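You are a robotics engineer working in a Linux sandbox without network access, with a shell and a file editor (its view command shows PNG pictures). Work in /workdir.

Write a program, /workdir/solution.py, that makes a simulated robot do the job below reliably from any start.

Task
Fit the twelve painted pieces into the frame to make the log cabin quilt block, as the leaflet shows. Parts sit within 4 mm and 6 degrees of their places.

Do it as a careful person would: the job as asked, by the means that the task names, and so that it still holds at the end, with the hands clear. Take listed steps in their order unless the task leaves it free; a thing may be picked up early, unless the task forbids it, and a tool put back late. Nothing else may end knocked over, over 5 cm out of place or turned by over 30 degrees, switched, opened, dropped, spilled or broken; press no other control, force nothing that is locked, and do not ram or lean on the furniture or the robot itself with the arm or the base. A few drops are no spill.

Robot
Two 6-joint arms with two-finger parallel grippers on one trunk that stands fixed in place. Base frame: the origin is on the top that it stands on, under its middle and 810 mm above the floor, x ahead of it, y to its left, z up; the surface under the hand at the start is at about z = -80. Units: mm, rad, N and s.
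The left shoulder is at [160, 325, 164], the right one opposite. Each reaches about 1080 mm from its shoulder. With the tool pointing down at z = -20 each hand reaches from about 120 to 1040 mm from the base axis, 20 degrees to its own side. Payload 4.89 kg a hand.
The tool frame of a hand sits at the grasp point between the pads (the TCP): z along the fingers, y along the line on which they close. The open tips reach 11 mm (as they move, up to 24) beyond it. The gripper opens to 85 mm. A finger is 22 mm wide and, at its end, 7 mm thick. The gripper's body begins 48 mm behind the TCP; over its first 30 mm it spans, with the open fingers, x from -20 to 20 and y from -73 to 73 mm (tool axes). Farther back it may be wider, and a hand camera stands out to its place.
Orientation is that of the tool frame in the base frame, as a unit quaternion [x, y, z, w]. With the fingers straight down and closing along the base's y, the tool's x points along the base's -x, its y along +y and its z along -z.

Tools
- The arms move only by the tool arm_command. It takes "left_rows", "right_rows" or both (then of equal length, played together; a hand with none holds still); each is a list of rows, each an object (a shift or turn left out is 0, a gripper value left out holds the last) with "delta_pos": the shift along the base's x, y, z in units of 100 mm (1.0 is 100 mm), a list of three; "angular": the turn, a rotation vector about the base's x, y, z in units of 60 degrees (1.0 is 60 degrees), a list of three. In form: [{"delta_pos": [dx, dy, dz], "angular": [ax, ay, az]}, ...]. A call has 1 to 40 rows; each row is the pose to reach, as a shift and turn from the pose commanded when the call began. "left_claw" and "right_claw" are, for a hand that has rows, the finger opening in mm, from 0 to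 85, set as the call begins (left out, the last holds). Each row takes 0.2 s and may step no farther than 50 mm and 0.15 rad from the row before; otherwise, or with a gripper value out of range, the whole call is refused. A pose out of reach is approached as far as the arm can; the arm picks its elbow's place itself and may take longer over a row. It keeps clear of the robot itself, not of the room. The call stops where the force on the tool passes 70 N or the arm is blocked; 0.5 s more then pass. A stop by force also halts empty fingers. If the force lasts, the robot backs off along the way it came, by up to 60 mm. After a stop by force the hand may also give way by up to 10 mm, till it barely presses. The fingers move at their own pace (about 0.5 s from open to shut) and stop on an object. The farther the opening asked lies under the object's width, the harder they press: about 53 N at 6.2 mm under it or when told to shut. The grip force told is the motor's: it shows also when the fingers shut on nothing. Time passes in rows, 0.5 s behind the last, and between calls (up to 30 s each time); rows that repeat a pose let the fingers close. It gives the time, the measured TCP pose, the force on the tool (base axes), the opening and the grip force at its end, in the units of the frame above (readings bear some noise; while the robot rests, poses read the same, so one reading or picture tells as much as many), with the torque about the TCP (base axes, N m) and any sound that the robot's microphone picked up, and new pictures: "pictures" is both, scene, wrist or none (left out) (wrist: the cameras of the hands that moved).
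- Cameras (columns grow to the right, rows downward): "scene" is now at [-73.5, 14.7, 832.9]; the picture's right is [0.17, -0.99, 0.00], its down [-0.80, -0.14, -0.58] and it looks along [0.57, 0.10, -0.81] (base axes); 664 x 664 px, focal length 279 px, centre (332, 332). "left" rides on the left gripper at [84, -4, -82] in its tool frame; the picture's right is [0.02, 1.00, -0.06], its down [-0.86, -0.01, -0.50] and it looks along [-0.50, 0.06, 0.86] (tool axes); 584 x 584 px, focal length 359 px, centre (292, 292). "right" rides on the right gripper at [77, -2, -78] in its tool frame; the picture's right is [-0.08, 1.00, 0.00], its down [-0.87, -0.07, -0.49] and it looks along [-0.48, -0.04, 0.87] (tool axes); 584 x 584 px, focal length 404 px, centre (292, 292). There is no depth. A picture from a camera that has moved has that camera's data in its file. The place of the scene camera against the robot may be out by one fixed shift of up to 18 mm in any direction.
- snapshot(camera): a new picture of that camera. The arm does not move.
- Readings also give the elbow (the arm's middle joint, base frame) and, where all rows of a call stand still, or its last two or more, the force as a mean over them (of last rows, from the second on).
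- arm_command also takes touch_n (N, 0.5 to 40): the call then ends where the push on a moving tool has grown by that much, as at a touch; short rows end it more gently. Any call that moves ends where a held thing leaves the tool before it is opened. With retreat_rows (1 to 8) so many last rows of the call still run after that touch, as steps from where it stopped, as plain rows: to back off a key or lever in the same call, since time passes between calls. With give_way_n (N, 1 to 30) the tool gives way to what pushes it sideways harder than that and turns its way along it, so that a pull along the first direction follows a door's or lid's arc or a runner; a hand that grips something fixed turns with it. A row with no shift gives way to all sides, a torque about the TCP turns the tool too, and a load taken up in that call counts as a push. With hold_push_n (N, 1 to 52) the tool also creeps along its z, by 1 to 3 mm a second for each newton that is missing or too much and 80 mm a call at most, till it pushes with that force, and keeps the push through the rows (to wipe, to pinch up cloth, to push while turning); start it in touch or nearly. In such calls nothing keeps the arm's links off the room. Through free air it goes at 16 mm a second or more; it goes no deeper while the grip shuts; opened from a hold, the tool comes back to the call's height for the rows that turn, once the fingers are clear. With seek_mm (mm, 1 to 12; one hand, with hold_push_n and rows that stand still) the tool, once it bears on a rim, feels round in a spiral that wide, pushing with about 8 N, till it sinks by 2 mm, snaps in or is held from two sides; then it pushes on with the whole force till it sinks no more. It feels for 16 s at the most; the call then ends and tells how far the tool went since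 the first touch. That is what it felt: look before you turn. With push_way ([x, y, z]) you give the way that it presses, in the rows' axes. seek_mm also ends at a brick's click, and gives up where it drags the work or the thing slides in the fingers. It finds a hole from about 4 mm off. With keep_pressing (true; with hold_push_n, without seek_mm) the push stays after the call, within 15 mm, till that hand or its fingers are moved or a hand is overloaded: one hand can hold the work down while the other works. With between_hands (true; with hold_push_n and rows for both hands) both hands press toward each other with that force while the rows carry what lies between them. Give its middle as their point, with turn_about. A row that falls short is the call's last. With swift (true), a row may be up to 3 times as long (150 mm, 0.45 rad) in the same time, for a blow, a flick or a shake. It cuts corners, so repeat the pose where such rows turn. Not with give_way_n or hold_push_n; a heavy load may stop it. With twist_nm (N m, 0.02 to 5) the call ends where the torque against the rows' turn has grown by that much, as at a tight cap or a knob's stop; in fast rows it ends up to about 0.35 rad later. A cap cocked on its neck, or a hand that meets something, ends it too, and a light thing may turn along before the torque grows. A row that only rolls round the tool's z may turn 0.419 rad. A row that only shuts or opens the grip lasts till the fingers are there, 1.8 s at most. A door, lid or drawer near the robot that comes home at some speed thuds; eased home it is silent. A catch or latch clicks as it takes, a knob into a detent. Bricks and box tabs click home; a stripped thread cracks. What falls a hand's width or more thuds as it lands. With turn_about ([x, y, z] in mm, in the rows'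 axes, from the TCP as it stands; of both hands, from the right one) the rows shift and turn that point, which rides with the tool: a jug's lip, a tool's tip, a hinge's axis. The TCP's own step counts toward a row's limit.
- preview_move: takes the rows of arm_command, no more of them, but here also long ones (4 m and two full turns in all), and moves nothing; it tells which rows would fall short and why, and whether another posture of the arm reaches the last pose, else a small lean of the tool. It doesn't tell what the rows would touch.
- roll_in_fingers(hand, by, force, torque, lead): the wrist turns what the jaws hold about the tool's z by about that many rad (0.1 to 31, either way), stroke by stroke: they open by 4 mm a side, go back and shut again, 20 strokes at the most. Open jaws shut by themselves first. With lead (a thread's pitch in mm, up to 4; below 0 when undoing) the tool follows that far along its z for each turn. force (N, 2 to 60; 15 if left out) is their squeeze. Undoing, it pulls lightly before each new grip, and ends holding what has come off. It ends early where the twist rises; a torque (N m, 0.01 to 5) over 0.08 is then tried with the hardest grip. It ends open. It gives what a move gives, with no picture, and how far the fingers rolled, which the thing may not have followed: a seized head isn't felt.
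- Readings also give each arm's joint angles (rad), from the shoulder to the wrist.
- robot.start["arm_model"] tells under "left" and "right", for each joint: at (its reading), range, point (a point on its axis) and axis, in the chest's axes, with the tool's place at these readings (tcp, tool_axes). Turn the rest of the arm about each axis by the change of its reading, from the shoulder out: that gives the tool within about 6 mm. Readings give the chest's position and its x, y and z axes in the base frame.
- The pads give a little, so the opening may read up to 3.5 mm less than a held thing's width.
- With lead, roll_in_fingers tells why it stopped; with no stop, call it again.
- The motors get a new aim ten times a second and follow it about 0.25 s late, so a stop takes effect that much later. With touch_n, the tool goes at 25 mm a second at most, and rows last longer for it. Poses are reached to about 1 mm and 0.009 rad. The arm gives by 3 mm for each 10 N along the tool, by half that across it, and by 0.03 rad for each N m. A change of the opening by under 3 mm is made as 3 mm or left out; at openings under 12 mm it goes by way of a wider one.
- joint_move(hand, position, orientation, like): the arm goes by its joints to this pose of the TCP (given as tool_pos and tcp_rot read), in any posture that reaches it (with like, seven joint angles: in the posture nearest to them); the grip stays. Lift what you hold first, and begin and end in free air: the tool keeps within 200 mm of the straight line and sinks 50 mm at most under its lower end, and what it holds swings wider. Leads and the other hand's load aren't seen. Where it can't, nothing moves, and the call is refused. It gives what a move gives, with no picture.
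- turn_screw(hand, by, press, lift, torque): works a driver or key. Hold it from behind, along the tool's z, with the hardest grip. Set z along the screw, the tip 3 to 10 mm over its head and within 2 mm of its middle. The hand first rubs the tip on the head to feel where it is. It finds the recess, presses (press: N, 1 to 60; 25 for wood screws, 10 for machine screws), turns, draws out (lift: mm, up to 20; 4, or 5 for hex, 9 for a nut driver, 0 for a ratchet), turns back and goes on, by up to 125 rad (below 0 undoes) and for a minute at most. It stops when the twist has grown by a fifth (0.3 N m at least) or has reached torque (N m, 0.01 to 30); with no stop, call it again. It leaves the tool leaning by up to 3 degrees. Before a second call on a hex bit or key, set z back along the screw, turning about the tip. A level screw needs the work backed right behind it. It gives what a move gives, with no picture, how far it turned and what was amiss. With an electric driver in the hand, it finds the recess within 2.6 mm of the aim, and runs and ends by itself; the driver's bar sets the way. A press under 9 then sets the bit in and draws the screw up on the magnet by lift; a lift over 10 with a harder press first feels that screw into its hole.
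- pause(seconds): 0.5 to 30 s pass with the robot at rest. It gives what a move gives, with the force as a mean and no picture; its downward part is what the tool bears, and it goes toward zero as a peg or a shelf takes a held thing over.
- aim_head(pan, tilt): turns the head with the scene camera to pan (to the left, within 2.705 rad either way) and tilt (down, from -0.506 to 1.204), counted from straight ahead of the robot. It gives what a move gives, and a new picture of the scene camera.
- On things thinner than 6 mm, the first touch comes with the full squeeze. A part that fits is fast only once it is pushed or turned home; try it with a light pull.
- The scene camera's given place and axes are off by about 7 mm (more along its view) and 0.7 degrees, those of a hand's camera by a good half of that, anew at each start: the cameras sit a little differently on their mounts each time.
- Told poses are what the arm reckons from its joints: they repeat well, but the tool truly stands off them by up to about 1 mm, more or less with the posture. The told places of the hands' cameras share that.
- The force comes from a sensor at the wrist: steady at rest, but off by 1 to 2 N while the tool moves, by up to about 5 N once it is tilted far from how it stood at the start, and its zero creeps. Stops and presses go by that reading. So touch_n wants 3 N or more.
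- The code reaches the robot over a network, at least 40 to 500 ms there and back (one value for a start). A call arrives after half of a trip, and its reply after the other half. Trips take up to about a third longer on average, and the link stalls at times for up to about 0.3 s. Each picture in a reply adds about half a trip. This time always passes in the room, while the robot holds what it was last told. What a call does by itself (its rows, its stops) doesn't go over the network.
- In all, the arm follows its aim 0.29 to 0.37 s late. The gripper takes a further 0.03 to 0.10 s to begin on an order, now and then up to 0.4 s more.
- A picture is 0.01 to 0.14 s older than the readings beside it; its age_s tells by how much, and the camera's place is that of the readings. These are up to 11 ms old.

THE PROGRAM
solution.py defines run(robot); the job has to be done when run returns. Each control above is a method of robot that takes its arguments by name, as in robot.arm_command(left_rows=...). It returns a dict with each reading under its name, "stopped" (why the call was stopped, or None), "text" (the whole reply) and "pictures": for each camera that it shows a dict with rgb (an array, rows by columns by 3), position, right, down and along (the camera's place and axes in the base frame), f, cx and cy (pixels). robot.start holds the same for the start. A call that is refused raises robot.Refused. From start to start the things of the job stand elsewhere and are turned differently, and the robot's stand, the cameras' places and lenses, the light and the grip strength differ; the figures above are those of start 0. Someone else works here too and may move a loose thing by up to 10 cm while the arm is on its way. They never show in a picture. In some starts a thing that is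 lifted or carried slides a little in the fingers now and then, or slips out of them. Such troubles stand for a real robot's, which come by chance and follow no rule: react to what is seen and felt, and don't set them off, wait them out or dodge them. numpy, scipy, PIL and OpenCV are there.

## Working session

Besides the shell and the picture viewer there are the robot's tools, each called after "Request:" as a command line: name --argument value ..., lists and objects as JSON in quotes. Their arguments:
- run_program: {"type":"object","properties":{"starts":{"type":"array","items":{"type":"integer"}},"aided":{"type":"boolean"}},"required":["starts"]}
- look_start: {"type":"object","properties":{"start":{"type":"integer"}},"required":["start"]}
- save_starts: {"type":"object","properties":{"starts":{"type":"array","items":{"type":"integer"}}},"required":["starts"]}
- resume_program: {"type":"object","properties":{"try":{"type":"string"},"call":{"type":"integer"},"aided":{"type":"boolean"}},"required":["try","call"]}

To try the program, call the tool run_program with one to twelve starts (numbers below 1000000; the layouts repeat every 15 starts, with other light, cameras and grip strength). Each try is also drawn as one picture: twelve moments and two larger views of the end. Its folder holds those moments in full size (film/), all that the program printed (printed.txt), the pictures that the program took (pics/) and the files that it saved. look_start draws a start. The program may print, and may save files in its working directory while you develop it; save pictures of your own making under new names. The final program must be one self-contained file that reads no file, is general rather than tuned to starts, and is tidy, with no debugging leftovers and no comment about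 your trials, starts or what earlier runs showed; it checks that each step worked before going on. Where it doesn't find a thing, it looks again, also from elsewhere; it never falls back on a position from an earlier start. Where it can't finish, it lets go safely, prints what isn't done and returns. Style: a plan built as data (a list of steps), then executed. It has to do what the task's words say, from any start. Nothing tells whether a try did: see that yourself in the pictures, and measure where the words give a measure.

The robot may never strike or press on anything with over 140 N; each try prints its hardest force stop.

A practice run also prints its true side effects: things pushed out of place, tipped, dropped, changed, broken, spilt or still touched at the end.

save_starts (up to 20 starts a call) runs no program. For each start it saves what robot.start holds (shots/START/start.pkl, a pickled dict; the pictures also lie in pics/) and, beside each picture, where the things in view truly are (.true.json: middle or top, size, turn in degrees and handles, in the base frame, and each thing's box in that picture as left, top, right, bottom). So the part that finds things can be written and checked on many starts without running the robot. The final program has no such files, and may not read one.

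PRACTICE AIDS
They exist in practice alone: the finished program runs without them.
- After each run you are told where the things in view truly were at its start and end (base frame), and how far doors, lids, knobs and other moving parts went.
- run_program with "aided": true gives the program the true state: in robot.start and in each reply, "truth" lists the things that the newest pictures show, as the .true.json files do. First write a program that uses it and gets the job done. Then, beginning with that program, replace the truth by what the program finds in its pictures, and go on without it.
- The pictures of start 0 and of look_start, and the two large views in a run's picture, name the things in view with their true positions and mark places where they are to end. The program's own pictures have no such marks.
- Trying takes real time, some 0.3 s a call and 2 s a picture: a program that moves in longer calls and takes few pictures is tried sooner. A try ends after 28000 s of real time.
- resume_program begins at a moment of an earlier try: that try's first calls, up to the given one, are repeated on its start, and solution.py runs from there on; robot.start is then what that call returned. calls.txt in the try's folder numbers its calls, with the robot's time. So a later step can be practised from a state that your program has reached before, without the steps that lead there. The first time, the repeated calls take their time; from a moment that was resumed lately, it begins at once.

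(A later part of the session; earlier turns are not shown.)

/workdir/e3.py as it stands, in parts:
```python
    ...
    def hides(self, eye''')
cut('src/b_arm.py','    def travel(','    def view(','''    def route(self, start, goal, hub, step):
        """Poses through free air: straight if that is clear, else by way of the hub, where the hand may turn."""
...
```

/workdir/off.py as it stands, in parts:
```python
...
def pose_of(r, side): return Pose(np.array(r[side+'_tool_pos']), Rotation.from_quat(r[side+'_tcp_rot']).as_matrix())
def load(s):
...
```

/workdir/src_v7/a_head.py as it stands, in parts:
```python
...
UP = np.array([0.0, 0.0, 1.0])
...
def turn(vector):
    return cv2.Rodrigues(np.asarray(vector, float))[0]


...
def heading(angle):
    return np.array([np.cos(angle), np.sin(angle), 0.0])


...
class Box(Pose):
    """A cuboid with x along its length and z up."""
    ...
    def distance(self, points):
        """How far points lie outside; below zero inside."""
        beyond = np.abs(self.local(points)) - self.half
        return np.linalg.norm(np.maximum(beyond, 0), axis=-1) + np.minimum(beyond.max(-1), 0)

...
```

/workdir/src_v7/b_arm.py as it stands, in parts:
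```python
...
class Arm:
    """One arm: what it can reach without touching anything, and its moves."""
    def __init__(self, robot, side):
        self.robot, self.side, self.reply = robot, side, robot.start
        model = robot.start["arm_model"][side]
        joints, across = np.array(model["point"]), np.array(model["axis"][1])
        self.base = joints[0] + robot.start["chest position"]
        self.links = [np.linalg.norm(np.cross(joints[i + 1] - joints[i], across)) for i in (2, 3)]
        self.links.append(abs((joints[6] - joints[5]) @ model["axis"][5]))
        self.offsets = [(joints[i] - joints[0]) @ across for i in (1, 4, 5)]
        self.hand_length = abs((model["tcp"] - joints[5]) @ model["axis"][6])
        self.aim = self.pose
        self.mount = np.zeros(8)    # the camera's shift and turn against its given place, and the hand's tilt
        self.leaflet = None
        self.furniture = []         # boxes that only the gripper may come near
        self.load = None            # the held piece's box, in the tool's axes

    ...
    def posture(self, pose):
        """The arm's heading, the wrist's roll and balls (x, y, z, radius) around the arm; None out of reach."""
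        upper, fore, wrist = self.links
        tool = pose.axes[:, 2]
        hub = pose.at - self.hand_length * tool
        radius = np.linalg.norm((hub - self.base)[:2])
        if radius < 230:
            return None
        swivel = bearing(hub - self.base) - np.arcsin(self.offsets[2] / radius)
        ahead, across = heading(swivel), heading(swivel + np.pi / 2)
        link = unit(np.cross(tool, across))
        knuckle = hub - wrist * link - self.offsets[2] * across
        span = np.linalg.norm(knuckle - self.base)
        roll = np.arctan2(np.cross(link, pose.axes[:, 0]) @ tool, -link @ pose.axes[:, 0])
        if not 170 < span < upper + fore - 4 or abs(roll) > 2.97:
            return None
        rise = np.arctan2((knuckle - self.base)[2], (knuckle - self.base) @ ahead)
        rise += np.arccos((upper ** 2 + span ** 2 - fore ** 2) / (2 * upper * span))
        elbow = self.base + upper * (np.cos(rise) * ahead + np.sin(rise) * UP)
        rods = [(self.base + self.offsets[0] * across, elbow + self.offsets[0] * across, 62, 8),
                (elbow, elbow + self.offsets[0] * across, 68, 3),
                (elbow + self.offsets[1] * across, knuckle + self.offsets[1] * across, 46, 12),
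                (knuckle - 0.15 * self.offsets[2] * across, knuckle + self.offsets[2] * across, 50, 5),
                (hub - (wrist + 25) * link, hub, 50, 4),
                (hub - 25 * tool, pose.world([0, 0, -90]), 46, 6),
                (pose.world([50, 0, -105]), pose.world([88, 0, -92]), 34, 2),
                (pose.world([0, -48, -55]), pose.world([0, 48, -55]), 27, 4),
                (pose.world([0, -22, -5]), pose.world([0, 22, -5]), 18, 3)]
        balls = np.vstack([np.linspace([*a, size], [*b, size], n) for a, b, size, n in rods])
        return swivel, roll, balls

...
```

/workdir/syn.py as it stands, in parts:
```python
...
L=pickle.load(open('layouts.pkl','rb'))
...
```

View /workdir/v/a.png

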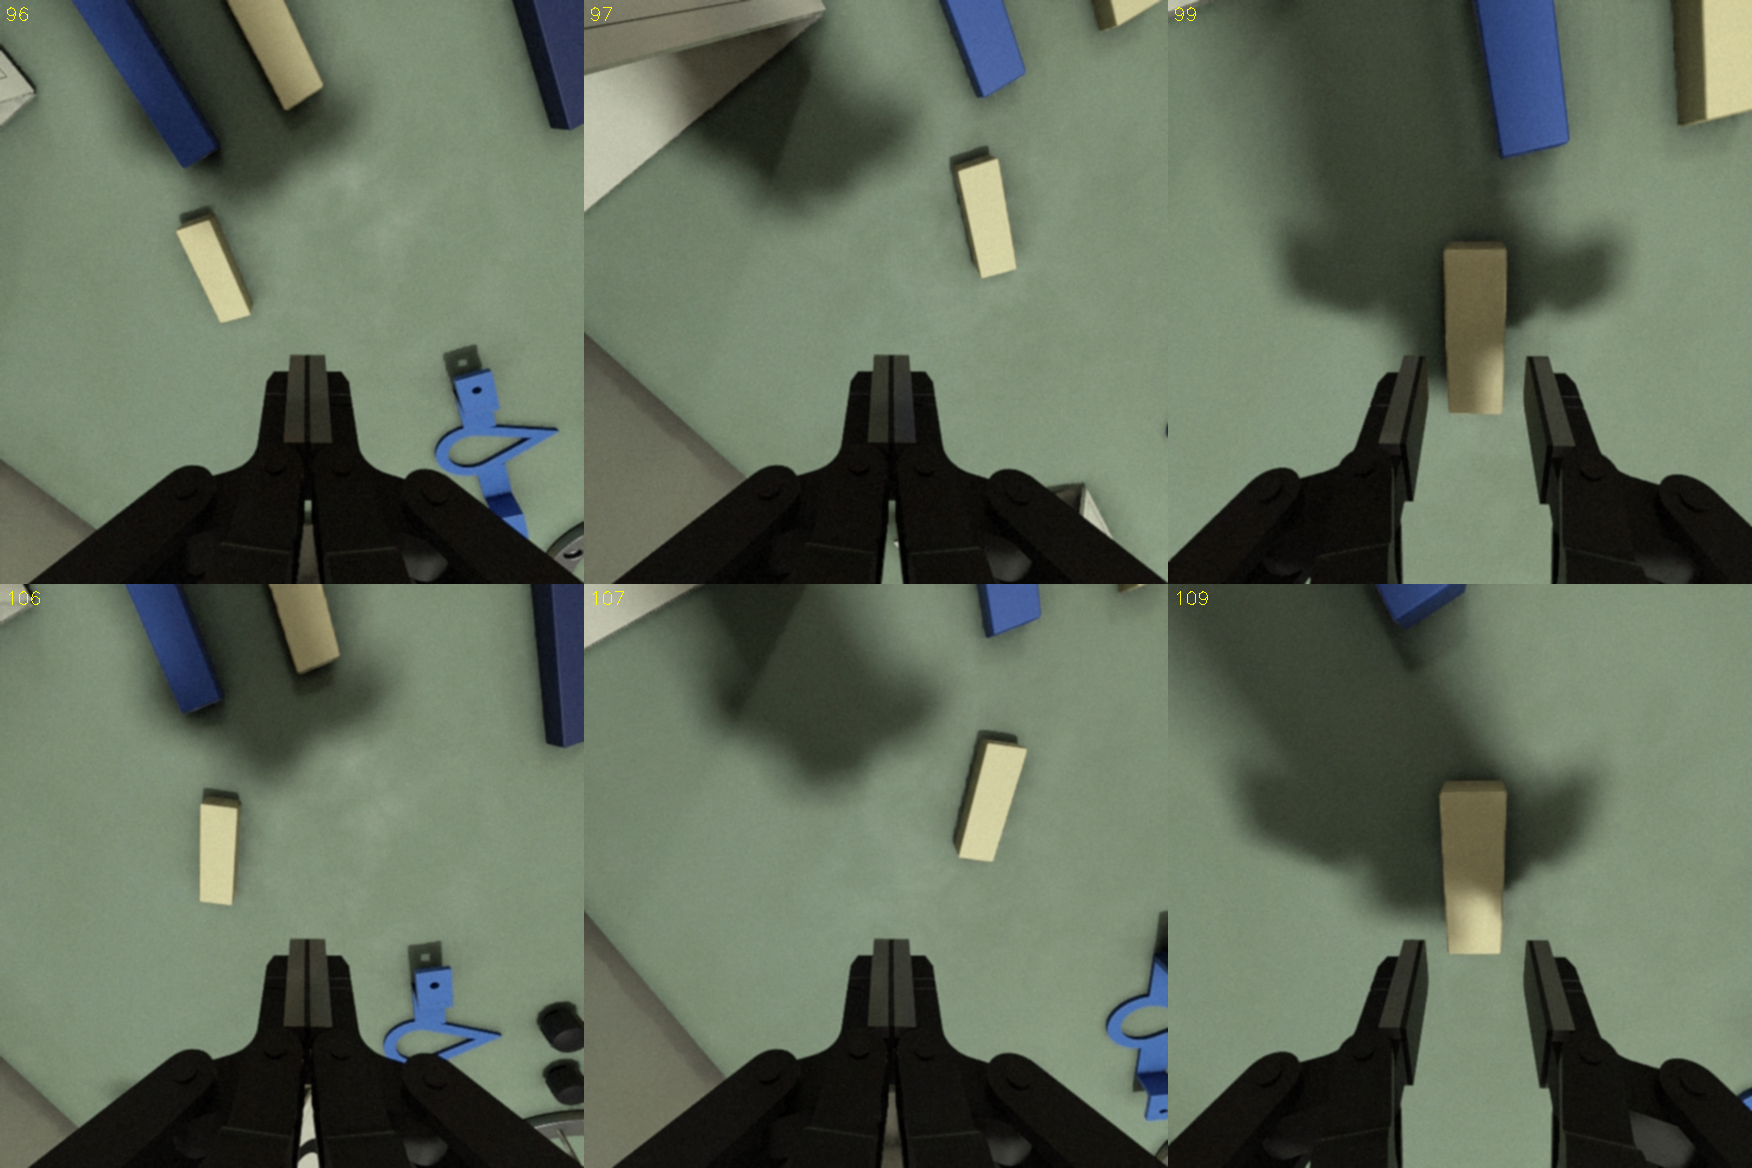

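```bash
cd /workdir && cat src/f_grip.py && cat syn2.py && cat > t78.py <<'E'
from off import *
rows=[]
for d in sorted(glob.glob('runs/0[123]*')):
    try: log=pickle.load(open(d+'/log.pkl','rb')); st=pickle.load(open(d+'/state.pkl','rb'))
    except Exception: continue
    side=st['side']
    if 'arm_model' not in log[0][2]: continue
    T=[t for n,k,r in log for t in r.get('truth') or [] if t['name']=='block leaflet']
    if not T: continue
    t=T[0]; L=Box(*st['leaflet'])
    north=heading(np.radians(t['yaw'])+np.pi/2); north*=np.sign(north@L.axes[:,1]); x=np.cross(north,UP)
    axes=np.c_[x,north,UP]@turn([np.pi/3,0,0]); foot=np.array(t['centre'])-north*t['size'][1]/2; foot[2]=t['foot_top_z'][0]+4
    h=(t['foot_top_z'][1]-foot[2])/np.sin(np.pi/3)/2
    TL=Box(foot+axes@[0,h,-110],axes,np.array([t['size'][0]/2,h,110]))
    class Rb: start=log[0][2]
    arm=Arm(Rb,side); best=[]
    for i,(n,k,r) in enumerate(log):
        if side+'_tool_pos' not in r: continue
        p=arm.posture(pose_of(r,side))
        if p is None: continue
        B=p[2]; old=(TL.distance(B[11:23,:3])-46).min()
        rod=np.linspace(B[8,:3],B[23,:3],24); new=(TL.distance(rod)-52).min()
        lean=[l for l in r.get('text','').splitlines() if 'leant' in l]
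        best.append((round(new),round(old),round((TL.distance(B[:,:3])-B[:,3]).min()),int((TL.distance(rod)).argmin()),i,lean))
    best.sort(); rows.append((best[0],d[5:]))
    for b in best[1:]:
        if b[-1]: rows.append((b,d[5:]))
for r in sorted(rows)[:45]: print(r)
E
python3 t78.py
```

```text
# ---------------------------------------------------------------- grips

GRIP_DEPTH = 4.4    # the fingers hold only so much of a piece, which lets it sink below the rim beside its neighbours
SIDE_DEPTH = 5.6    # and so much of one on its side, which leaves them room to tip it over
SQUEEZE = 4.2       # they close to this much under its width: a firm hold, with little to fling a piece that slips
HOLDS = [(5.0, 10.0), (2.5, 7.5), (2.0, GRIP_DEPTH)]        # room beside the pads, and the depth of other grips
STRAIGHT = [(0.0, 0.0)]
LEANING = list(product(np.radians(np.arange(-60, 61, 10)), np.radians([0, -8, 8, -14, 14, -20, 20])))   # pitch, roll


@dataclass(frozen=True)
class Grip:
    hand: Pose
    width: float        # of the piece between the pads
    opening: float
    square: bool        # straight from above and across a piece that lies flat, so that it can go into the frame


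def clearance(points, obstacles):
    return min(box.distance(points).min() for box in obstacles)


def grips(box, arm, obstacles, leans):
    """The grips on a box that the arm can reach with the fingers clear, the best first."""
    obstacles = [other for other in obstacles if other.distance(box.at) < 250]
    options = []
    for quarter in range(4):
        length, width = 2 * np.roll(box.half[:2], quarter)
        base = box.turned(UP * quarter * np.pi / 2)
        twist = abs(wrap(bearing(base.axes[:, 0]) - bearing(box.at - arm.base)))
        alongs = [along for along in np.arange(-80, 81, 8.0) if abs(along) < length / 2 - 7 and width < 78]
        across = not box.on_side and box.tilt < 0.001 and width < 1.1 * length
        for along, (pitch, roll), (margin, depth) in product(alongs, leans, HOLDS):
            square = across and not pitch and not roll and abs(along) < 0.2 * length + 3
            cost = (abs(along) + 2 * max(length / 2 + along - 80, 0)) / 40 + 0.05 * twist - depth / 6
            depth = GRIP_DEPTH if square else min(depth, SIDE_DEPTH) if box.on_side else depth
            options.append((cost + 2 * abs(pitch) + 8 * abs(roll) + 3 * (not square),
                            base, width, along, pitch, roll, margin, depth, square))
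    for _, base, width, along, pitch, roll, margin, depth, square in sorted(options, key=lambda option: option[0]):
        axes = turn([roll, 0, 0]) @ turn([0, pitch, 0]) @ hand_axes(0)
        opening = min(width + 2 * margin + 8 * abs(roll), 85)
        tips = gripper_outline(opening)[:, :2] - [0, 0, tip_reach(width)]
        deepest = 2 * box.half[2] - 2 + (tips @ axes.T)[..., 2].min()
        tip = np.array([along, -np.tan(roll) * 3, box.half[2] - min(depth, deepest)])
        hand = base.carries(Pose(tip - axes[:, 2] * tip_reach(width), axes))
        if arm.posture(hand) and clearance(hand.world(gripper_outline(opening)), obstacles) > margin / 2 - 0.5:
            if all(arm.room(hand.shifted(way)) > 8 for way in (0, -40 * hand.axes[:, 2], 60 * UP)):
                yield Grip(hand, width, opening, square)


def finger_tips_on(box, arm, obstacles, leans):
    """The most upright pose in which the shut fingers can press on the middle of a box; None if there is none."""
    slants = [0.0] if leans == STRAIGHT else np.arange(-0.8, 0.81, 0.16)
    ways = product(slants, slants, (0, 0.8, -0.8, 1.6, -1.6, 2.4, -2.4))
    for x, y, twist in sorted(ways, key=lambda way: np.hypot(*way[:2]) + 0.03 * abs(way[2])):
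        axes = hand_axes(bearing(box.at - arm.base) + twist, (x, y, 0))
        tips = gripper_outline(0)[:, 0] @ axes.T
        hand = Pose(box.top - tips[tips[..., 2] < tips[..., 2].min() + 1].mean(0), axes)
        if min(arm.room(hand), arm.room(hand.shifted(50 * UP))) > 8:
            if clearance(hand.world(gripper_outline(0)[:, 2:]), [box, *obstacles]) > 1:
                return hand
    return None
"""planner test on the real layouts; seeds >= 15 move / tip pieces"""
import syn
from syn import *
D=['021_start45','021_start46','021_start47','021_start48','021_start49','021_start50','021_start51','021_start52','021_start53','021_start54','021_start55','019_start41','019_start42','020_start43','019_start44']
H=[pickle.load(open(f'runs/{d}/state.pkl','rb'))['history'] for d in D]
def layout(seed):
    g=np.random.default_rng(seed); s=seed%15; h=H[s]; st=h[min(h)]; f=Frame(*st['frame']); lf=Box(*st['leaflet']); P={}
    for j in sorted(h):
        for i,b in h[j]['places'].items(): P.setdefault(PIECES[i],Box(*b))
    P={p:b.flat_on(f.level(TABLE_TOP)) for p,b in P.items()}
    foot=Box(lf.world([0,-lf.half[1],lf.half[2]]),f.axes@turn(UP*bearing(f.sees(lf).axes[:,0])),np.array([lf.half[0],120,50])); foot=foot.shifted(120*foot.axes[:,1])
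    if seed>=15:
        for p in PIECES:
            for _ in range(200):
                hf=piece_half(p.units,f.scale,g.random()<SIDE)
                b=replace(P[p],half=hf).shifted(g.uniform(30,100)*heading(g.uniform(0,7))).turned(UP*g.uniform(-.3,.3)).flat_on(f.level(TABLE_TOP)); pts=b.footprint()+3*UP; l=f.local(pts)
                if clearance(pts,[foot,*(x for q,x in P.items() if q!=p),*f.solids()])>4 and l[:,1].min()>-195 and l[:,0].max()<445: P[p]=b; break
    return s,st['side'],f,lf,P,198
SIDE=float(os.environ.get('SIDE',.05))
syn.layout=layout
if __name__=='__main__':
    with mp.Pool(2) as Pl:
        n=0
        for r in Pl.imap(one,range(int(sys.argv[1]),int(sys.argv[2]))):
            n+=r[2]=='FAIL'
            if r[4] or r[5] or r[3]>20: print(*r,flush=True)
        print('failed',n)
((-4, 23, 23, 19, 103, ['the right forearm leant on something, up to 7 N']), '031_start103')
((0, 27, 18, 20, 87, []), '020_start43')
((0, 27, 18, 20, 90, []), '014_start28')
((0, 28, 18, 20, 81, []), '026_start58')
((0, 28, 19, 20, 106, []), '015_start28')
((6, 33, 8, 23, 106, []), '031_start9008')
((7, 35, 21, 21, 141, []), '021_start32')
((7, 35, 22, 21, 109, []), '021_start47')
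((7, 36, 9, 23, 95, []), '021_start52')
((7, 36, 9, 23, 95, []), '026_start67')
((7, 37, 9, 23, 109, []), '014_start22')
((8, 36, 10, 23, 163, []), '020_start33')
((8, 36, 22, 21, 117, []), '017_start17')
((8, 36, 23, 21, 97, []), '026_start62')
((8, 37, 10, 23, 38, []), '011_start28')
((8, 37, 10, 23, 48, []), '013_start28')
((8, 37, 10, 23, 114, []), '019_start37')
((8, 37, 10, 23, 156, []), '021_start48')
((9, 36, 24, 20, 114, []), '020_start32')
((9, 38, 11, 23, 38, []), '012_start28')
((10, 38, 12, 23, 79, []), '020_start38')
((10, 38, 12, 23, 79, []), '021_start53')
((10, 38, 12, 23, 94, []), '026_start68')
((10, 38, 12, 23, 151, []), '017_start23')
((10, 38, 12, 23, 163, []), '017_start18')
((10, 39, 12, 23, 97, []), '027_start78')
((11, 39, 13, 23, 108, []), '026_start63')
((14, 43, 15, 23, 118, []), '021_start54')
((14, 43, 16, 23, 214, []), '014_start21')
((15, 44, 17, 23, 140, []), '031_start116')
((15, 44, 17, 23, 216, []), '026_start57')
((16, 45, 18, 23, 39, []), '017_start26')
((16, 45, 18, 23, 96, []), '027_start80')
((16, 45, 18, 23, 100, []), '019_start35')
((16, 45, 18, 23, 230, []), '019_start36')
((17, 41, 19, 23, 228, []), '014_start27')
((17, 46, 19, 23, 94, []), '021_start50')
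((17, 46, 19, 23, 104, []), '013_start20')
((17, 46, 19, 23, 105, []), '019_start39')
((17, 46, 19, 23, 260, []), '026_start56')
((18, 47, 20, 23, 103, []), '019_start41')
((18, 47, 20, 23, 133, []), '014_start24')
((19, 44, 10, 23, 89, []), '031_start109')
((21, 51, 23, 23, 214, []), '020_start40')
((22, 51, 24, 23, 151, []), '031_start114')
```

```bash
cd /workdir && cp -r src src_v8 && cat ed.py && python3 - <<'E'
p='src/b_arm.py'; s=open(p).read()
s=s.replace("""        self.offsets = [(joints[i] - joints[0]) @ across for i in (1, 4, 5)]
""","""        self.offsets = [(joints[i] - joints[0]) @ across for i in (1, 5)]
""")
s=s.replace("""        upper, fore, wrist = self.links
""","""        upper, fore, wrist = self.links
        upper_aside, hand_aside = self.offsets
""")
s=s.replace("np.arcsin(self.offsets[2] / radius)","np.arcsin(hand_aside / radius)")
s=s.replace("knuckle = hub - wrist * link - self.offsets[2] * across","knuckle = hub - wrist * link - hand_aside * across")
s=s.replace("""        rods = [(self.base + self.offsets[0] * across, elbow + self.offsets[0] * across, 62, 8),
                (elbow, elbow + self.offsets[0] * across, 68, 3),
                (elbow + self.offsets[1] * across, knuckle + self.offsets[1] * across, 46, 12),
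                (knuckle - 0.15 * self.offsets[2] * across, knuckle + self.offsets[2] * across, 50, 5),
""","""        cap = knuckle - 0.15 * hand_aside * across
        rods = [(self.base + upper_aside * across, elbow + upper_aside * across, 62, 8),
                (elbow, elbow + upper_aside * across, 68, 3),
                (elbow, 0.3 * elbow + 0.7 * cap, 62, 10),
                (0.3 * elbow + 0.7 * cap, 0.1 * elbow + 0.9 * cap, 53, 4),
                (cap, knuckle + hand_aside * across, 50, 5),
""")
assert 'self.offsets[' not in s
open(p,'w').write(s)
E
grep -n "offsets" src/*.py syn.py; time python3 syn2.py 0 15
```

```text
def sub(f,a,b):
    f='/workdir/'+f; s=open(f).read(); assert s.count(a)==1,(f,a,s.count(a)); open(f,'w').write(s.replace(a,b))
def cut(f,a,b,new):
    """replace from a up to (not including) b; b None = to the end"""
    f='/workdir/'+f; s=open(f).read(); assert s.count(a)==1,(f,a,s.count(a)); i=s.index(a); j=len(s) if b is None else s.index(b,i+1); open(f,'w').write(s[:i]+new+s[j:])
src/b_arm.py:13:        self.offsets = [(joints[i] - joints[0]) @ across for i in (1, 5)]
src/b_arm.py:35:        upper_aside, hand_aside = self.offsets
src/c_view.py:89:        offsets = np.arange(-reach - 1, reach + 1.01, 0.5)
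src/c_view.py:90:        grid = pixels[:, None] + offsets[:, None] * normals[:, None]
src/c_view.py:100:        merit = strength * own * np.exp(-0.7 * (offsets[2:-2] / reach) ** 2)
src/c_view.py:103:        offset = offsets[best + 1] + 0.25 * (before - after) / np.minimum(before - 2 * peak + after, -1e-6)
src/c_view.py:145:    offsets = np.arange(-reach, reach + step / 2, step)
src/c_view.py:146:    x, y = np.meshgrid(centre[0] + offsets, centre[1] + offsets, indexing="ij")
4 4 ok 2 {'NEG follow<travel<pick -1.00': 1} {}
7 7 ok 3 {'NEG follow<travel<pick -1.00': 1} {}
11 11 ok 2 {'NEG follow<travel<pick -1.00': 1} {}
failed 0
real	0m14.369s
user	0m27.847s
sys	0m0.128s
```

```bash
cd /workdir && cat syn.py | head -90; time timeout 560 python3 syn2.py 15 75 | cut -c1-220
```

```text
"""planner test on random layouts, kinematics only: python3 syn.py FROM TO"""
import off
from off import *
import multiprocessing as mp, time, io, contextlib
cv2.setNumThreads(1)
L=pickle.load(open('layouts.pkl','rb'))
START={s:pickle.load(open(f'shots/{s}/start.pkl','rb')) for s in L}
def layout(seed):
    g=np.random.default_rng(seed); s=int(g.choice([*range(15),0,1,14])); l=L[s]
    f=Frame(*l['frame']); f=replace(f.shifted(np.r_[g.uniform(-25,25,2),0]).turned(UP*g.uniform(-.06,.06)),scale=g.uniform(.925,1.07))
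    lf=Box(*l['leaflet']); axes=f.axes@turn(UP*g.uniform(-.26,.26))@turn([LEAFLET_SLOPE,0,0])
    lf=Box(Pose(f.world([g.uniform(-80,127),g.uniform(205,262),-8]),axes).world([0,lf.half[1],-lf.half[2]]),axes,lf.half)
    foot=Box(lf.world([0,-lf.half[1],lf.half[2]]),f.axes@turn(UP*bearing(f.sees(lf).axes[:,0])),np.array([lf.half[0],120,50])); foot=foot.shifted(120*foot.axes[:,1])
    P={}; south=198+0*g.uniform(170,215)
    for p in PIECES:
        while True:
            h=piece_half(p.units,f.scale,g.random()<.03)
            b=Box(np.r_[f.world([g.uniform(-365,365),g.uniform(-190,YMAX),0])[:2],f.level(TABLE_TOP)+h[2]],turn(UP*g.uniform(0,7)),h)
            pts=b.footprint()+3*UP
            if 315<np.linalg.norm((b.at-l['base'])[:2])<1065 and clearance(pts,[foot,*P.values(),*f.solids()])>GAP and f.local(pts)[:,1].min()>-south+8 and np.linalg.norm(b.at-f.at)<400: break
        P[p]=b
    return s,l['side'],f,lf,P,south
GAP=12; YMAX=float(os.environ.get('YMAX',300))
def one(seed,verbose=False):
    s,side,f,lf,P,south=layout(seed)
    class Rb: start=START[s]; Refused=KeyError
    b=Builder(Rb); arm=b.arm=b.arms[side=='right']; arm.leaflet=lf; b.frame=f; b.places=dict(P); arm.reply=dict(Rb.start)
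    arm.aim=Pose(f.at+90*UP,hand_axes(bearing(f.at-arm.base)))
    N=Counter()
    def play(s,poses,claw=None,picture=False,**o):
        if claw is not None: s.reply[side+'_width']=claw; s.reply[side+'_finger_force']=30
        low=min(s.room(p) for p in poses)
        if low<0: N['NEG %s %.2f'%('<'.join(sys._getframe(i).f_code.co_name for i in (2,3,4)),low)]+=1
        ps=[s.aim,*poses]
        if max(np.linalg.norm(a.at-c.at) for a,c in zip(ps,ps[1:]))>50 or max(np.linalg.norm(turn_vector(a.axes.T@c.axes)) for a,c in zip(ps,ps[1:]))>.15: N['REFUSED']+=1
        s.aim=poses[-1]; s.reply[side+'_tool_pos']=s.aim.at; s.reply[side+'_tcp_rot']=Rotation.from_matrix(s.aim.axes).as_quat()
        if 'hold_push_n' in o: N['drag']+=1
        return not ('touch_n' in o and s.reply[side+'_width']==0)
    Arm.play=play; Arm.view=lambda s:None
    off.fit_box=off.held_piece=off.follow_frame=lambda x,*a:x; off.paint_on=lambda *a:None; off.support=lambda *a:np.ones(4); Builder.note_block=lambda *a:None
    def find(views,frame,tint,leaflet,expected,seated,wanted=None):
        return {p:(x if frame.spans(x.at) else x.flat_on(frame.level(TABLE_TOP)),2) for p,x in expected.items()}
    off.find_pieces=find
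    class T:
        def from_edge(s,p): l=f.local(p); return np.minimum(l[...,1]+south,450-np.abs(l[...,0]))
        def is_free(s,p): return s.from_edge(p).min()>15 and (f.local(p)[:,1]<200).all()
    T.slab=f.box([0,0,TABLE_TOP-FAR],np.full(3,FAR)); T.wall=Box(f.world([0,490+FAR,0]),f.axes,np.full(3,FAR)); T.stand=Box(np.r_[f.world([448+FAR,0,0])[:2],-FAR],f.axes,np.full(3,FAR))
    b.note_table(T())
    t=time.time(); out=io.StringIO(); res='ok'
    with contextlib.redirect_stdout(out):
        for p in PIECES:
            for k in range(5):
                try:
                    if b.held: b.put_back()
                    elif p not in b.seated: b.advance(p)
                except Trouble as e: print(p.name,e,f.local(P[p].at).round(),round(np.linalg.norm((P[p].at-arm.base)[:2])),round(lf.distance(P[p].corners()).min()),'side'*int(P[p].half[2]>P[p].half[1])); b.skew=wrap(b.skew+.5,1.5)
                except Impossible as e: print(e); break
            if p not in b.seated:
                res='FAIL'
                if verbose: return b,p
                b.places.pop(p,None); b.seated[p]=f.slot(p); b.held=arm.load=None
    return seed,s,res,round(time.time()-t),dict(N),dict(Counter(out.getvalue().splitlines()))
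if __name__=='__main__':
    with mp.Pool(2) as Pl:
        n=0
        for r in Pl.imap(one,range(int(sys.argv[1]),int(sys.argv[2]))):
            n+=r[2]=='FAIL'
            if r[4] or r[5] or r[3]>40: print(*r,flush=True)
        print('failed',n)
21 6 ok 56 {'drag': 1} {}
26 11 ok 4 {'drag': 1, 'NEG move<feel<insert -1.00': 2, 'NEG set_claw<release<insert -1.00': 1, 'NEG move<release<insert -1.00': 1} {}
27 12 FAIL 39 {} {"long cream strip the fingers can't get at it [-363.   56.   -4.] 1046 266 ": 5}
31 1 ok 2 {'NEG follow<travel<pick -1.00': 1} {}
34 4 FAIL 6 {} {"short cream strip the fingers can't get at it [-392. -118.   -4.] 1099 263 ": 5}
37 7 FAIL 41 {} {"long cream strip the fingers can't get at it [-247.  359.   -4.] 987 90 ": 5}
41 11 FAIL 5 {'NEG follow<travel<pick -1.00': 1} {"short cream strip the fingers can't get at it [-444.   16.   -4.] 1147 241 ": 5}
42 12 FAIL 6 {} {"long cream strip the fingers can't get at it [-403.  127.   -4.] 1084 293 ": 5}
43 13 ok 2 {'NEG move<release<set_down -1.00': 1} {}
46 1 FAIL 4 {} {"short light blue strip the fingers can't get at it [-331.  234.   -4.] 1097 65 ": 5}
47 2 ok 2 {'NEG follow<travel<pick -1.00': 1} {}
50 5 ok 2 {'drag': 1} {}
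51 6 FAIL 261 {'drag': 2} {"long navy strip the fingers can't get at it [-448.   26.   -4.] 1132 323 ": 5}
56 11 FAIL 6 {} {"long cream strip the fingers can't get at it [-382. -139.   -4.] 1123 353 ": 5}
63 3 FAIL 10 {} {"long navy strip the fingers can't get at it [-361. -100.   -4.] 1083 370 ": 5}
65 5 ok 3 {'NEG follow<travel<pick -1.00': 1} {}
66 6 FAIL 8 {} {"long navy strip the fingers can't get at it [-413.   -8.   -4.] 1104 312 ": 5}
67 7 FAIL 12 {} {"long cream strip the fingers can't get at it [-253.  370.   -4.] 995 99 ": 5}
71 11 FAIL 5 {'NEG move<feel<insert -1.00': 2, 'NEG set_claw<release<insert -1.00': 1, 'NEG move<release<insert -1.00': 1} {"short cream strip the fingers can't get at it [-409.   23.   -4.] 1111 216 ": 5}
72 12 ok 58 {'drag': 1} {}
74 14 ok 2 {'drag': 1} {}
failed 12
real	6m24.488s
user	10m41.669s
sys	0m0.173s
```

```bash
cd /workdir && cp src/b_arm.py /tmp/b_new.py && cp src_v8/b_arm.py src/b_arm.py && (for s in 27 37 67; do timeout 170 python3 syn2.py $s $((s+1)) | cut -c1-200; done); cp /tmp/b_new.py src/b_arm.py; diff -q src src_v8
```

```text
27 12 FAIL 38 {} {"long cream strip the fingers can't get at it [-363.   56.   -4.] 1046 266 ": 5}
failed 1
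37 7 FAIL 40 {} {"long cream strip the fingers can't get at it [-247.  359.   -4.] 987 90 ": 5}
failed 1
67 7 FAIL 12 {} {"long cream strip the fingers can't get at it [-253.  370.   -4.] 995 99 ": 5}
failed 1
Files src/b_arm.py and src_v8/b_arm.py differ
```

```bash
cd /workdir && cat mk.sh && ./mk.sh && tail -3 solution.py | cut -c1-100 && cat src/c_view.py src/d_frame.py
```

```text
#!/bin/bash
cd /workdir; for f in src/*.py; do cat $f; echo; echo; done | head -n -2 > solution.py
if [ "$1" = final ]; then sed -i '/^ *DEBUG(/d' solution.py; else cat dev_tail.py >> solution.py; fi
python3 -c "import solution" && wc -l solution.py
1717 solution.py
                t = min(ts, key=lambda t: np.linalg.norm(slot.at - t['centre']), default=None)
                if t: errs.append((np.linalg.norm(slot.at - t['centre']), abs(np.degrees(wrap(np.rad
            if errs: DEBUG('** RESULT', len(errs), 'mm', np.array(errs)[:, 0].round(1), 'deg', np.ar
# ---------------------------------------------------------------- pictures and edges

TINT = np.float32([[-0.35, 0, 0.35], [-0.5, 1, -0.5]]).T                    # from log colour to blueness and greenness
VIVID = np.float32([[0.58, 0.58, 0.58], [-1.6, 0, 1.6], [-1.2, 2.4, -1.2]]).T     # stresses hue, which has less grain


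def sample(image, pixels):
    """An image's values at pixel positions of any shape."""
    flat = pixels.reshape(-1, 2).astype(np.float32)
    rows = np.pad(flat, ((0, 1024 - len(flat) % 1024), (0, 0))).reshape(-1, 1024, 2)
    values = cv2.remap(image, rows, None, cv2.INTER_LINEAR, borderMode=cv2.BORDER_REPLICATE)
    return values.reshape(-1, *image.shape[2:])[:len(flat)].reshape(pixels.shape[:-1] + image.shape[2:])


class View:
    """A picture, with the place that it was taken from."""

    def __init__(self, shot, mount=np.zeros(8), tool=None, opening=0.0):
        self.mount, self.tool, self.opening = mount, tool, opening
        self.mask = self.masked_for = None
        self.given = Pose(np.array(shot["position"]), np.stack([shot["right"], shot["down"], shot["along"]], 1))
        self.focal, self.centre = shot["f"], np.array([shot["cx"], shot["cy"]]) - 0.5
        rgb = cv2.GaussianBlur(shot["rgb"].astype(np.float32), (0, 0), 0.7)
        self.rgb = rgb * np.float32(100 / np.percentile(rgb, 75))
        self.log = np.log(self.rgb + 8)
        self.tint = np.log(cv2.GaussianBlur(self.rgb, (0, 0), 1.2) + 4) @ TINT
        self.vivid = self.rgb @ VIVID
        self.grain = np.median(np.linalg.norm(np.diff(cv2.blur(self.vivid, (1, 5)), axis=1), axis=-1))

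    def camera(self, mount=None):
        mount = self.mount if mount is None else mount
        camera = self.given.carries(Pose(mount[:3], turn(mount[3:6])))
        if self.tool is None:
            return camera
        return Pose(self.tool.at, turn([*mount[6:], 0])).carries(camera.shifted(-self.tool.at))

    def project(self, points, mount=None):
        local = self.camera(mount).local(points)
        return local[..., :2] / np.maximum(local[..., 2:], 1.0) * self.focal + self.centre

    def on_level(self, pixels, z):
        """The points at height z that show at these pixels."""
        camera, flat = self.camera(), (pixels - self.centre) / self.focal
        rays = np.concatenate([flat, np.ones_like(flat[..., :1])], -1) @ camera.axes.T
        return camera.at + rays * (z - camera.at[2]) / np.minimum(rays[..., 2:], -1e-3)

    def past_gripper(self):
        """A mask of the pixels that the gripper doesn't hide."""
        mask = np.ones(self.rgb.shape[:2], np.float32)
        if self.tool is not None:
            for cuts in gripper_outline(self.opening):
                for corners in np.concatenate([cuts[:-1], cuts[1:]], axis=1):
                    pixels = self.project(self.tool.world(corners))
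                    cv2.fillConvexPoly(mask, cv2.convexHull(pixels.round().astype(np.int32)), 0.0)
        return cv2.erode(mask, np.ones((7, 7)), borderValue=0)

    def shows(self, points, others=()):
        """Which of the points are in the picture, and hidden by neither the gripper nor these boxes."""
        if self.masked_for != tuple(self.mount):
            self.mask, self.masked_for = self.past_gripper(), tuple(self.mount)
        shown, eye = sample(self.mask, self.project(points)) > 0.99, self.camera().at
        for other in others:
            shown &= ~replace(other, half=other.half - 0.8).hides(eye, points)
        return shown

    def looks_down_on(self, point):
        return unit(self.camera().at - point)[2] > 0.57

    def colour(self, points):
        """The logarithms of red, green and blue at these points."""
        return sample(self.log, self.project(points))

    def across(self, points, tangents):
        """The pixels of points on edges that have their face on the left, and their outward normals."""
        pixels = self.project(points)
        return pixels, unit(self.project(points + tangents) - pixels)[..., ::-1] * [-1, 1]

    def contrast(self, points, tangents, width=1.2):
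        """The step in colour across edges at these points."""
        pixels, normals = self.across(points, tangents)
        return sample(self.log, pixels + width * normals) - sample(self.log, pixels - width * normals)

    def find_edges(self, points, tangents, reach, others):
        """The strongest edge within so many pixels of each point: its pixel, its normal and whether there is one.

        Where another box abuts, the far side of a dark seam is that box's edge and doesn't count.
        """
        pixels, normals = self.across(points, tangents)
        offsets = np.arange(-reach - 1, reach + 1.01, 0.5)
        grid = pixels[:, None] + offsets[:, None] * normals[:, None]
        along = (normals[:, ::-1] * [1, -1])[:, None]
        profile = np.mean([sample(self.vivid, grid + s * along) for s in (-2, -1, 0, 1, 2)], 0)
        slope = np.linalg.norm(profile[:, 2:] - profile[:, :-2], axis=-1)
        peaks = (slope[:, 1:-1] >= slope[:, :-2]) & (slope[:, 1:-1] > slope[:, 2:])
        strength = slope[:, 1:-1] * (peaks & (slope[:, 1:-1] > 2.5 * self.grain))
        darkens = profile[:, 3:-1, 0] < profile[:, 1:-3, 0]
        seam = ndimage.maximum_filter1d(strength * darkens, 7, mode="constant", origin=3)
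        abuts = np.any([other.distance(points[:, None]) < 5 for other in others], axis=0)
        own = darkens | (seam < 0.15 * strength) | ~abuts
        merit = strength * own * np.exp(-0.7 * (offsets[2:-2] / reach) ** 2)
        rows, best = np.arange(len(points)), merit.argmax(1) + 1
        before, peak, after = (slope[rows, best + i] for i in (-1, 0, 1))
        offset = offsets[best + 1] + 0.25 * (before - after) / np.minimum(before - 2 * peak + after, -1e-6)
        return pixels + offset[:, None] * normals, normals, merit.max(1) > 0


def solve(misses, guess, centre, spread, scale):
    """Robust least squares of misses in pixels, with a Gaussian prior on the unknowns."""
    x = np.array(guess, float)
    for _ in range(3):
        miss = misses(x)
        slopes = np.stack([(misses(x + step) - miss) / 1e-3 for step in np.diag(spread * 1e-3)], 1)
        weighted = slopes.T / (1 + (miss / scale) ** 2) ** 2 / (1 + scale) ** 2
        x -= spread * np.linalg.solve(weighted @ slopes + np.eye(len(x)), weighted @ miss + (x - centre) / spread)
    return x


def fit_edges(views, edges, pixels_of, guess, spread, reaches, others=(), centre=None):
    """Draws a model onto the edges in the pictures.

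    edges(x, view) gives the model's visible edge points: as keys, as points and their tangents.
    pixels_of(x, view, keys) tells where they show. Returns the unknowns and the share of points on an edge.
    """
    x, spread = np.array(guess, float), np.array(spread, float)
    centre = x.copy() if centre is None else centre
    for reach in reaches:
        found, count = [], 0
        for view in views:
            keys, points, tangents = edges(x, view)
            if len(keys):
                pixels, normals, good = view.find_edges(points, tangents, reach, others)
                found.append((view, keys[good], pixels[good], normals[good]))
                count += len(keys)
        if not found:
            return x, 0.0

        def misses(trial):
            return np.concatenate([((pixels_of(trial, v, k) - p) * n).sum(1) for v, k, p, n in found])

        x = solve(misses, x, centre, spread, reach / 2)
    return x, (np.abs(misses(x)) < 1.0).sum() / count


def level_grid(centre, reach, step, z):
    offsets = np.arange(-reach, reach + step / 2, step)
    x, y = np.meshgrid(centre[0] + offsets, centre[1] + offsets, indexing="ij")
    return np.stack([x, y, np.full_like(x, z)], -1)


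def ring(image, radius, count=16):
    """For each pixel, the image's values on a circle around it."""
    return np.stack([ndimage.shift(image, np.round(radius * heading(a)[:2]), order=0, mode="nearest")
                     for a in np.arange(count) * 2 * np.pi / count])


def peaks_of(score, grid, least, apart, count):
    score, found = score.copy(), []
    while len(found) < count and score.max() > least:
        found.append(grid[np.unravel_index(score.argmax(), score.shape)])
        score[np.linalg.norm(grid - found[-1], axis=-1) < apart] = least
    return found
# ---------------------------------------------------------------- the frame

YELLOW, WARM = np.array([0.5, 0.5, -1.0]), np.array([1.0, -0.5, -0.5])
MOUNT_SPREAD = np.array([4, 4, 6, 0.007, 0.007, 0.007, 0.003, 0.003])    # how far a camera may sit off its given place


def piece_half(units, scale=1.0, on_side=False):
    half = np.array([UNIT * units - PLAY, UNIT - PLAY, THICK]) * scale / 2
    return half[[0, 2, 1]] if on_side else half


@dataclass(frozen=True)
class Frame(Pose):
    """The middle of the frame's floor, with y toward the hanger."""
    scale: float

    def point(self, nominal):
        return self.world(np.asarray(nominal, float) * self.scale)

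    def level(self, nominal):
        return self.at[2] + nominal * self.scale

    def box(self, middle, half):
        return Box(self.point(middle), self.axes, np.array(half) * self.scale)

    def spans(self, points):
        """Whether any of the points lies over the frame."""
        return np.abs(self.local(points)[..., :2]).max(-1).min() < RIM_OUT * self.scale

    @property
    def centre_square(self):
        return self.box([0, 0, THICK / 2], piece_half(1))

    def slot(self, piece):
        """The piece in its place, with y pointing away from the centre."""
        box = self.box([*np.multiply(piece.slot, UNIT), THICK / 2], piece_half(piece.units))
        return box.turned(UP * (bearing(piece.side) - np.pi / 2))

    def solids(self):
        """The centre square, the four sides of the rim, the jig and the hanger."""
        def slab(x, y, half_x, half_y, top):
            return self.box([x, y, (top + TABLE_TOP) / 2], [half_x, half_y, (top - TABLE_TOP) / 2])

        middle, half = (RIM_OUT + RIM_IN) / 2, (RIM_OUT - RIM_IN) / 2
        rim = [slab(x * middle, y * middle, half if x else RIM_OUT, half if y else RIM_OUT, RIM_TOP)
               for x, y in SIDES]
        return [self.centre_square, *rim, slab(0, 0, JIG_OUT, JIG_OUT, 0), slab(0, JIG_OUT, 14, 13, -4)]


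def frame_edges():
    """Points and tangents on the top edges of the rim and of the centre square."""
    points, tangents = [], []
    for half, z, count in ((RIM_OUT, RIM_TOP, 24), (RIM_IN, RIM_TOP, 24),
                           ((UNIT - PLAY) / 2 - BEVEL, THICK - BEVEL, 8)):
        for angle in np.arange(4) * np.pi / 2:
            along = heading(angle + np.pi / 2)
            points += [half * (heading(angle) + t * along) + z * UP for t in np.linspace(-0.8, 0.8, count)]
            tangents += [-along if half == RIM_IN else along] * count
    return np.array(points), np.array(tangents)


def likely_frames(view):
    """Places in a scene picture that look like a wooden square with a yellow dot, the best first."""
    step = 8.0
    grid = level_grid([700, 0], 1000, step, ROUGH_TOP - 15)
    colour = view.colour(grid)
    warm, bright = colour @ WARM, colour @ [0.5, 0.5, -0.7]
    inside = np.concatenate([ring(warm, 40 / step), ring(warm, 80 / step)])
    square = np.percentile(inside, 20, axis=0) - np.percentile(ring(warm, 175 / step), 70, axis=0)
    dot = bright - np.percentile(ring(bright, 45 / step), 85, axis=0)
    ahead = view.shows(grid) & (grid[..., 0] > 250) & (grid[..., 0] < 1150)
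    return peaks_of(np.minimum(square, dot) * ahead, grid, 0.08, 200, 3)


def find_centre_square(view, near, reach):
    """Where a hand camera shows a yellow square with a blue drop, the best first."""
    grid = level_grid(near, reach, 1.0, near[2])
    yellow = ndimage.gaussian_filter(view.colour(grid) @ YELLOW, 1.0)
    around = np.percentile(ring(yellow, 8.5), 25, axis=0)
    score = np.minimum(around - yellow, 2 * (around - np.median(ring(yellow, 30), axis=0)))
    return peaks_of(score * view.shows(grid), grid, 0.25, 30, 5)


def find_frame(view, near):
    """The frame as one picture shows it, up to quarter turns; None if it isn't there."""
    points, tangents = frame_edges()
    best, merit = None, 0.55
    for top in find_centre_square(view, near, 300):
        for yaw, scale in product(np.radians(np.arange(0, 90, 1.0)), np.arange(0.84, 1.17, 0.015)):
            frame = Frame(top - THICK * scale * UP, turn(yaw * UP), scale)
            steps = np.linalg.norm(view.contrast(frame.point(points), tangents @ frame.axes.T, 2.5), axis=-1)
            score = np.minimum(steps / 0.4, 1).mean()
            if score > merit:
                best, merit = frame, score
    return best


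def frame_from(x):
    return Frame(x[:3], turn(x[3] * UP), x[4])


def fit_frame(frame, views, mount, top=None):
    """Fits the frame and the camera's mount to the pictures. top: the centre square's height, once felt."""
    points, tangents = frame_edges()
    points = points - THICK * UP

    def edges(x, view):
        trial = frame_from(x)
        shown = view.shows(trial.point(points))
        return points[shown], trial.point(points[shown]), tangents[shown] @ trial.axes.T

    def pixels_of(x, view, keys):
        return view.project(frame_from(x).point(keys), x[5:])

    x = np.r_[frame.centre_square.top, bearing(frame.axes[:, 0]), frame.scale, mount]
    centre = np.r_[x[:2], ROUGH_TOP if top is None else top, x[3], 1.0, np.zeros(8)]
    spread = np.r_[50, 50, 10 if top is None else 0.02, 0.3, 0.1, MOUNT_SPREAD]
    for reach in (7, 5, 4, 3, 2, 2):
        x, share = fit_edges(views, edges, pixels_of, x, spread, [reach], centre=centre)
        mount[:] = x[5:]
    return frame_from(x).shifted(-THICK * x[4] * UP), share


def calibrate(frame, views, tops, mount):
    """Aligns the camera on the centre square, seen with the hand turned several ways, and finds the frame's size."""
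    pixels = [view.project(top) for view, top in zip(views, tops)]

    def misses(x):
        return 3 * np.concatenate([view.project(x[:3], x[3:]) - p for view, p in zip(views, pixels)])

    guess = np.r_[frame.at[:2], ROUGH_TOP, np.zeros(8)]
    x = solve(misses, guess, guess, np.r_[50, 50, 8, MOUNT_SPREAD] * 50, 50)
    fits = []
    for scale in np.arange(0.88, 1.13, 0.04):
        mount[:] = x[3:]
        fits.append((*fit_frame(Frame(x[:3] - THICK * scale * UP, frame.axes, scale), views, mount), mount.copy()))
    frame, _, mount[:] = max(fits, key=lambda fit: fit[1])
    return frame


def follow_frame(frame, views, others):
    """The frame as it shows from close by, past the boxes that hide parts of it."""
    points, tangents = frame_edges()

    def moved(x):
        return frame.shifted(x[:3]).turned(x[3] * UP)

    def edges(x, view):
        trial = moved(x)
        shown = view.shows(trial.point(points), others)
        return points[shown], trial.point(points[shown]), tangents[shown] @ trial.axes.T

    x, share = fit_edges(views, edges, lambda x, view, keys: view.project(moved(x).point(keys)),
                         np.zeros(4), [1.5, 1.5, 0.03, 0.01], [6, 4, 3, 2], others)
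    if share < 0.5:
        raise Trouble("the frame isn't where it was")
    return moved(x)


def face_hanger(frame, views):
    """The frame with its y axis toward the hanger, a brass tab with a hole."""
    tab = np.array([[x, y, -5] for x in (-10, 10) for y in (116, 120, 124)], float)
    hole, beside = tab * [0.1, 0, 1] + [0, 116, 0], tab * [2, 1, 1]
    turned = [frame.turned(UP * quarter * np.pi / 2) for quarter in range(4)]
    scores = []
    for trial in turned:
        signs = [0.0]
        for view in views:
            if view.shows(trial.point(beside)).all():
                brass, dark, table = (view.colour(trial.point(points)) for points in (tab, hole, beside))
                signs.append(min(np.median((brass - table) @ YELLOW), np.median((brass - dark)[:, 0])))
        scores.append(np.median(signs))
    second, best = np.argsort(scores)[-2:]
    if scores[best] < max(0.12, 2 * scores[second]):
        raise Trouble("the hanger doesn't show")
    return turned[best]
```

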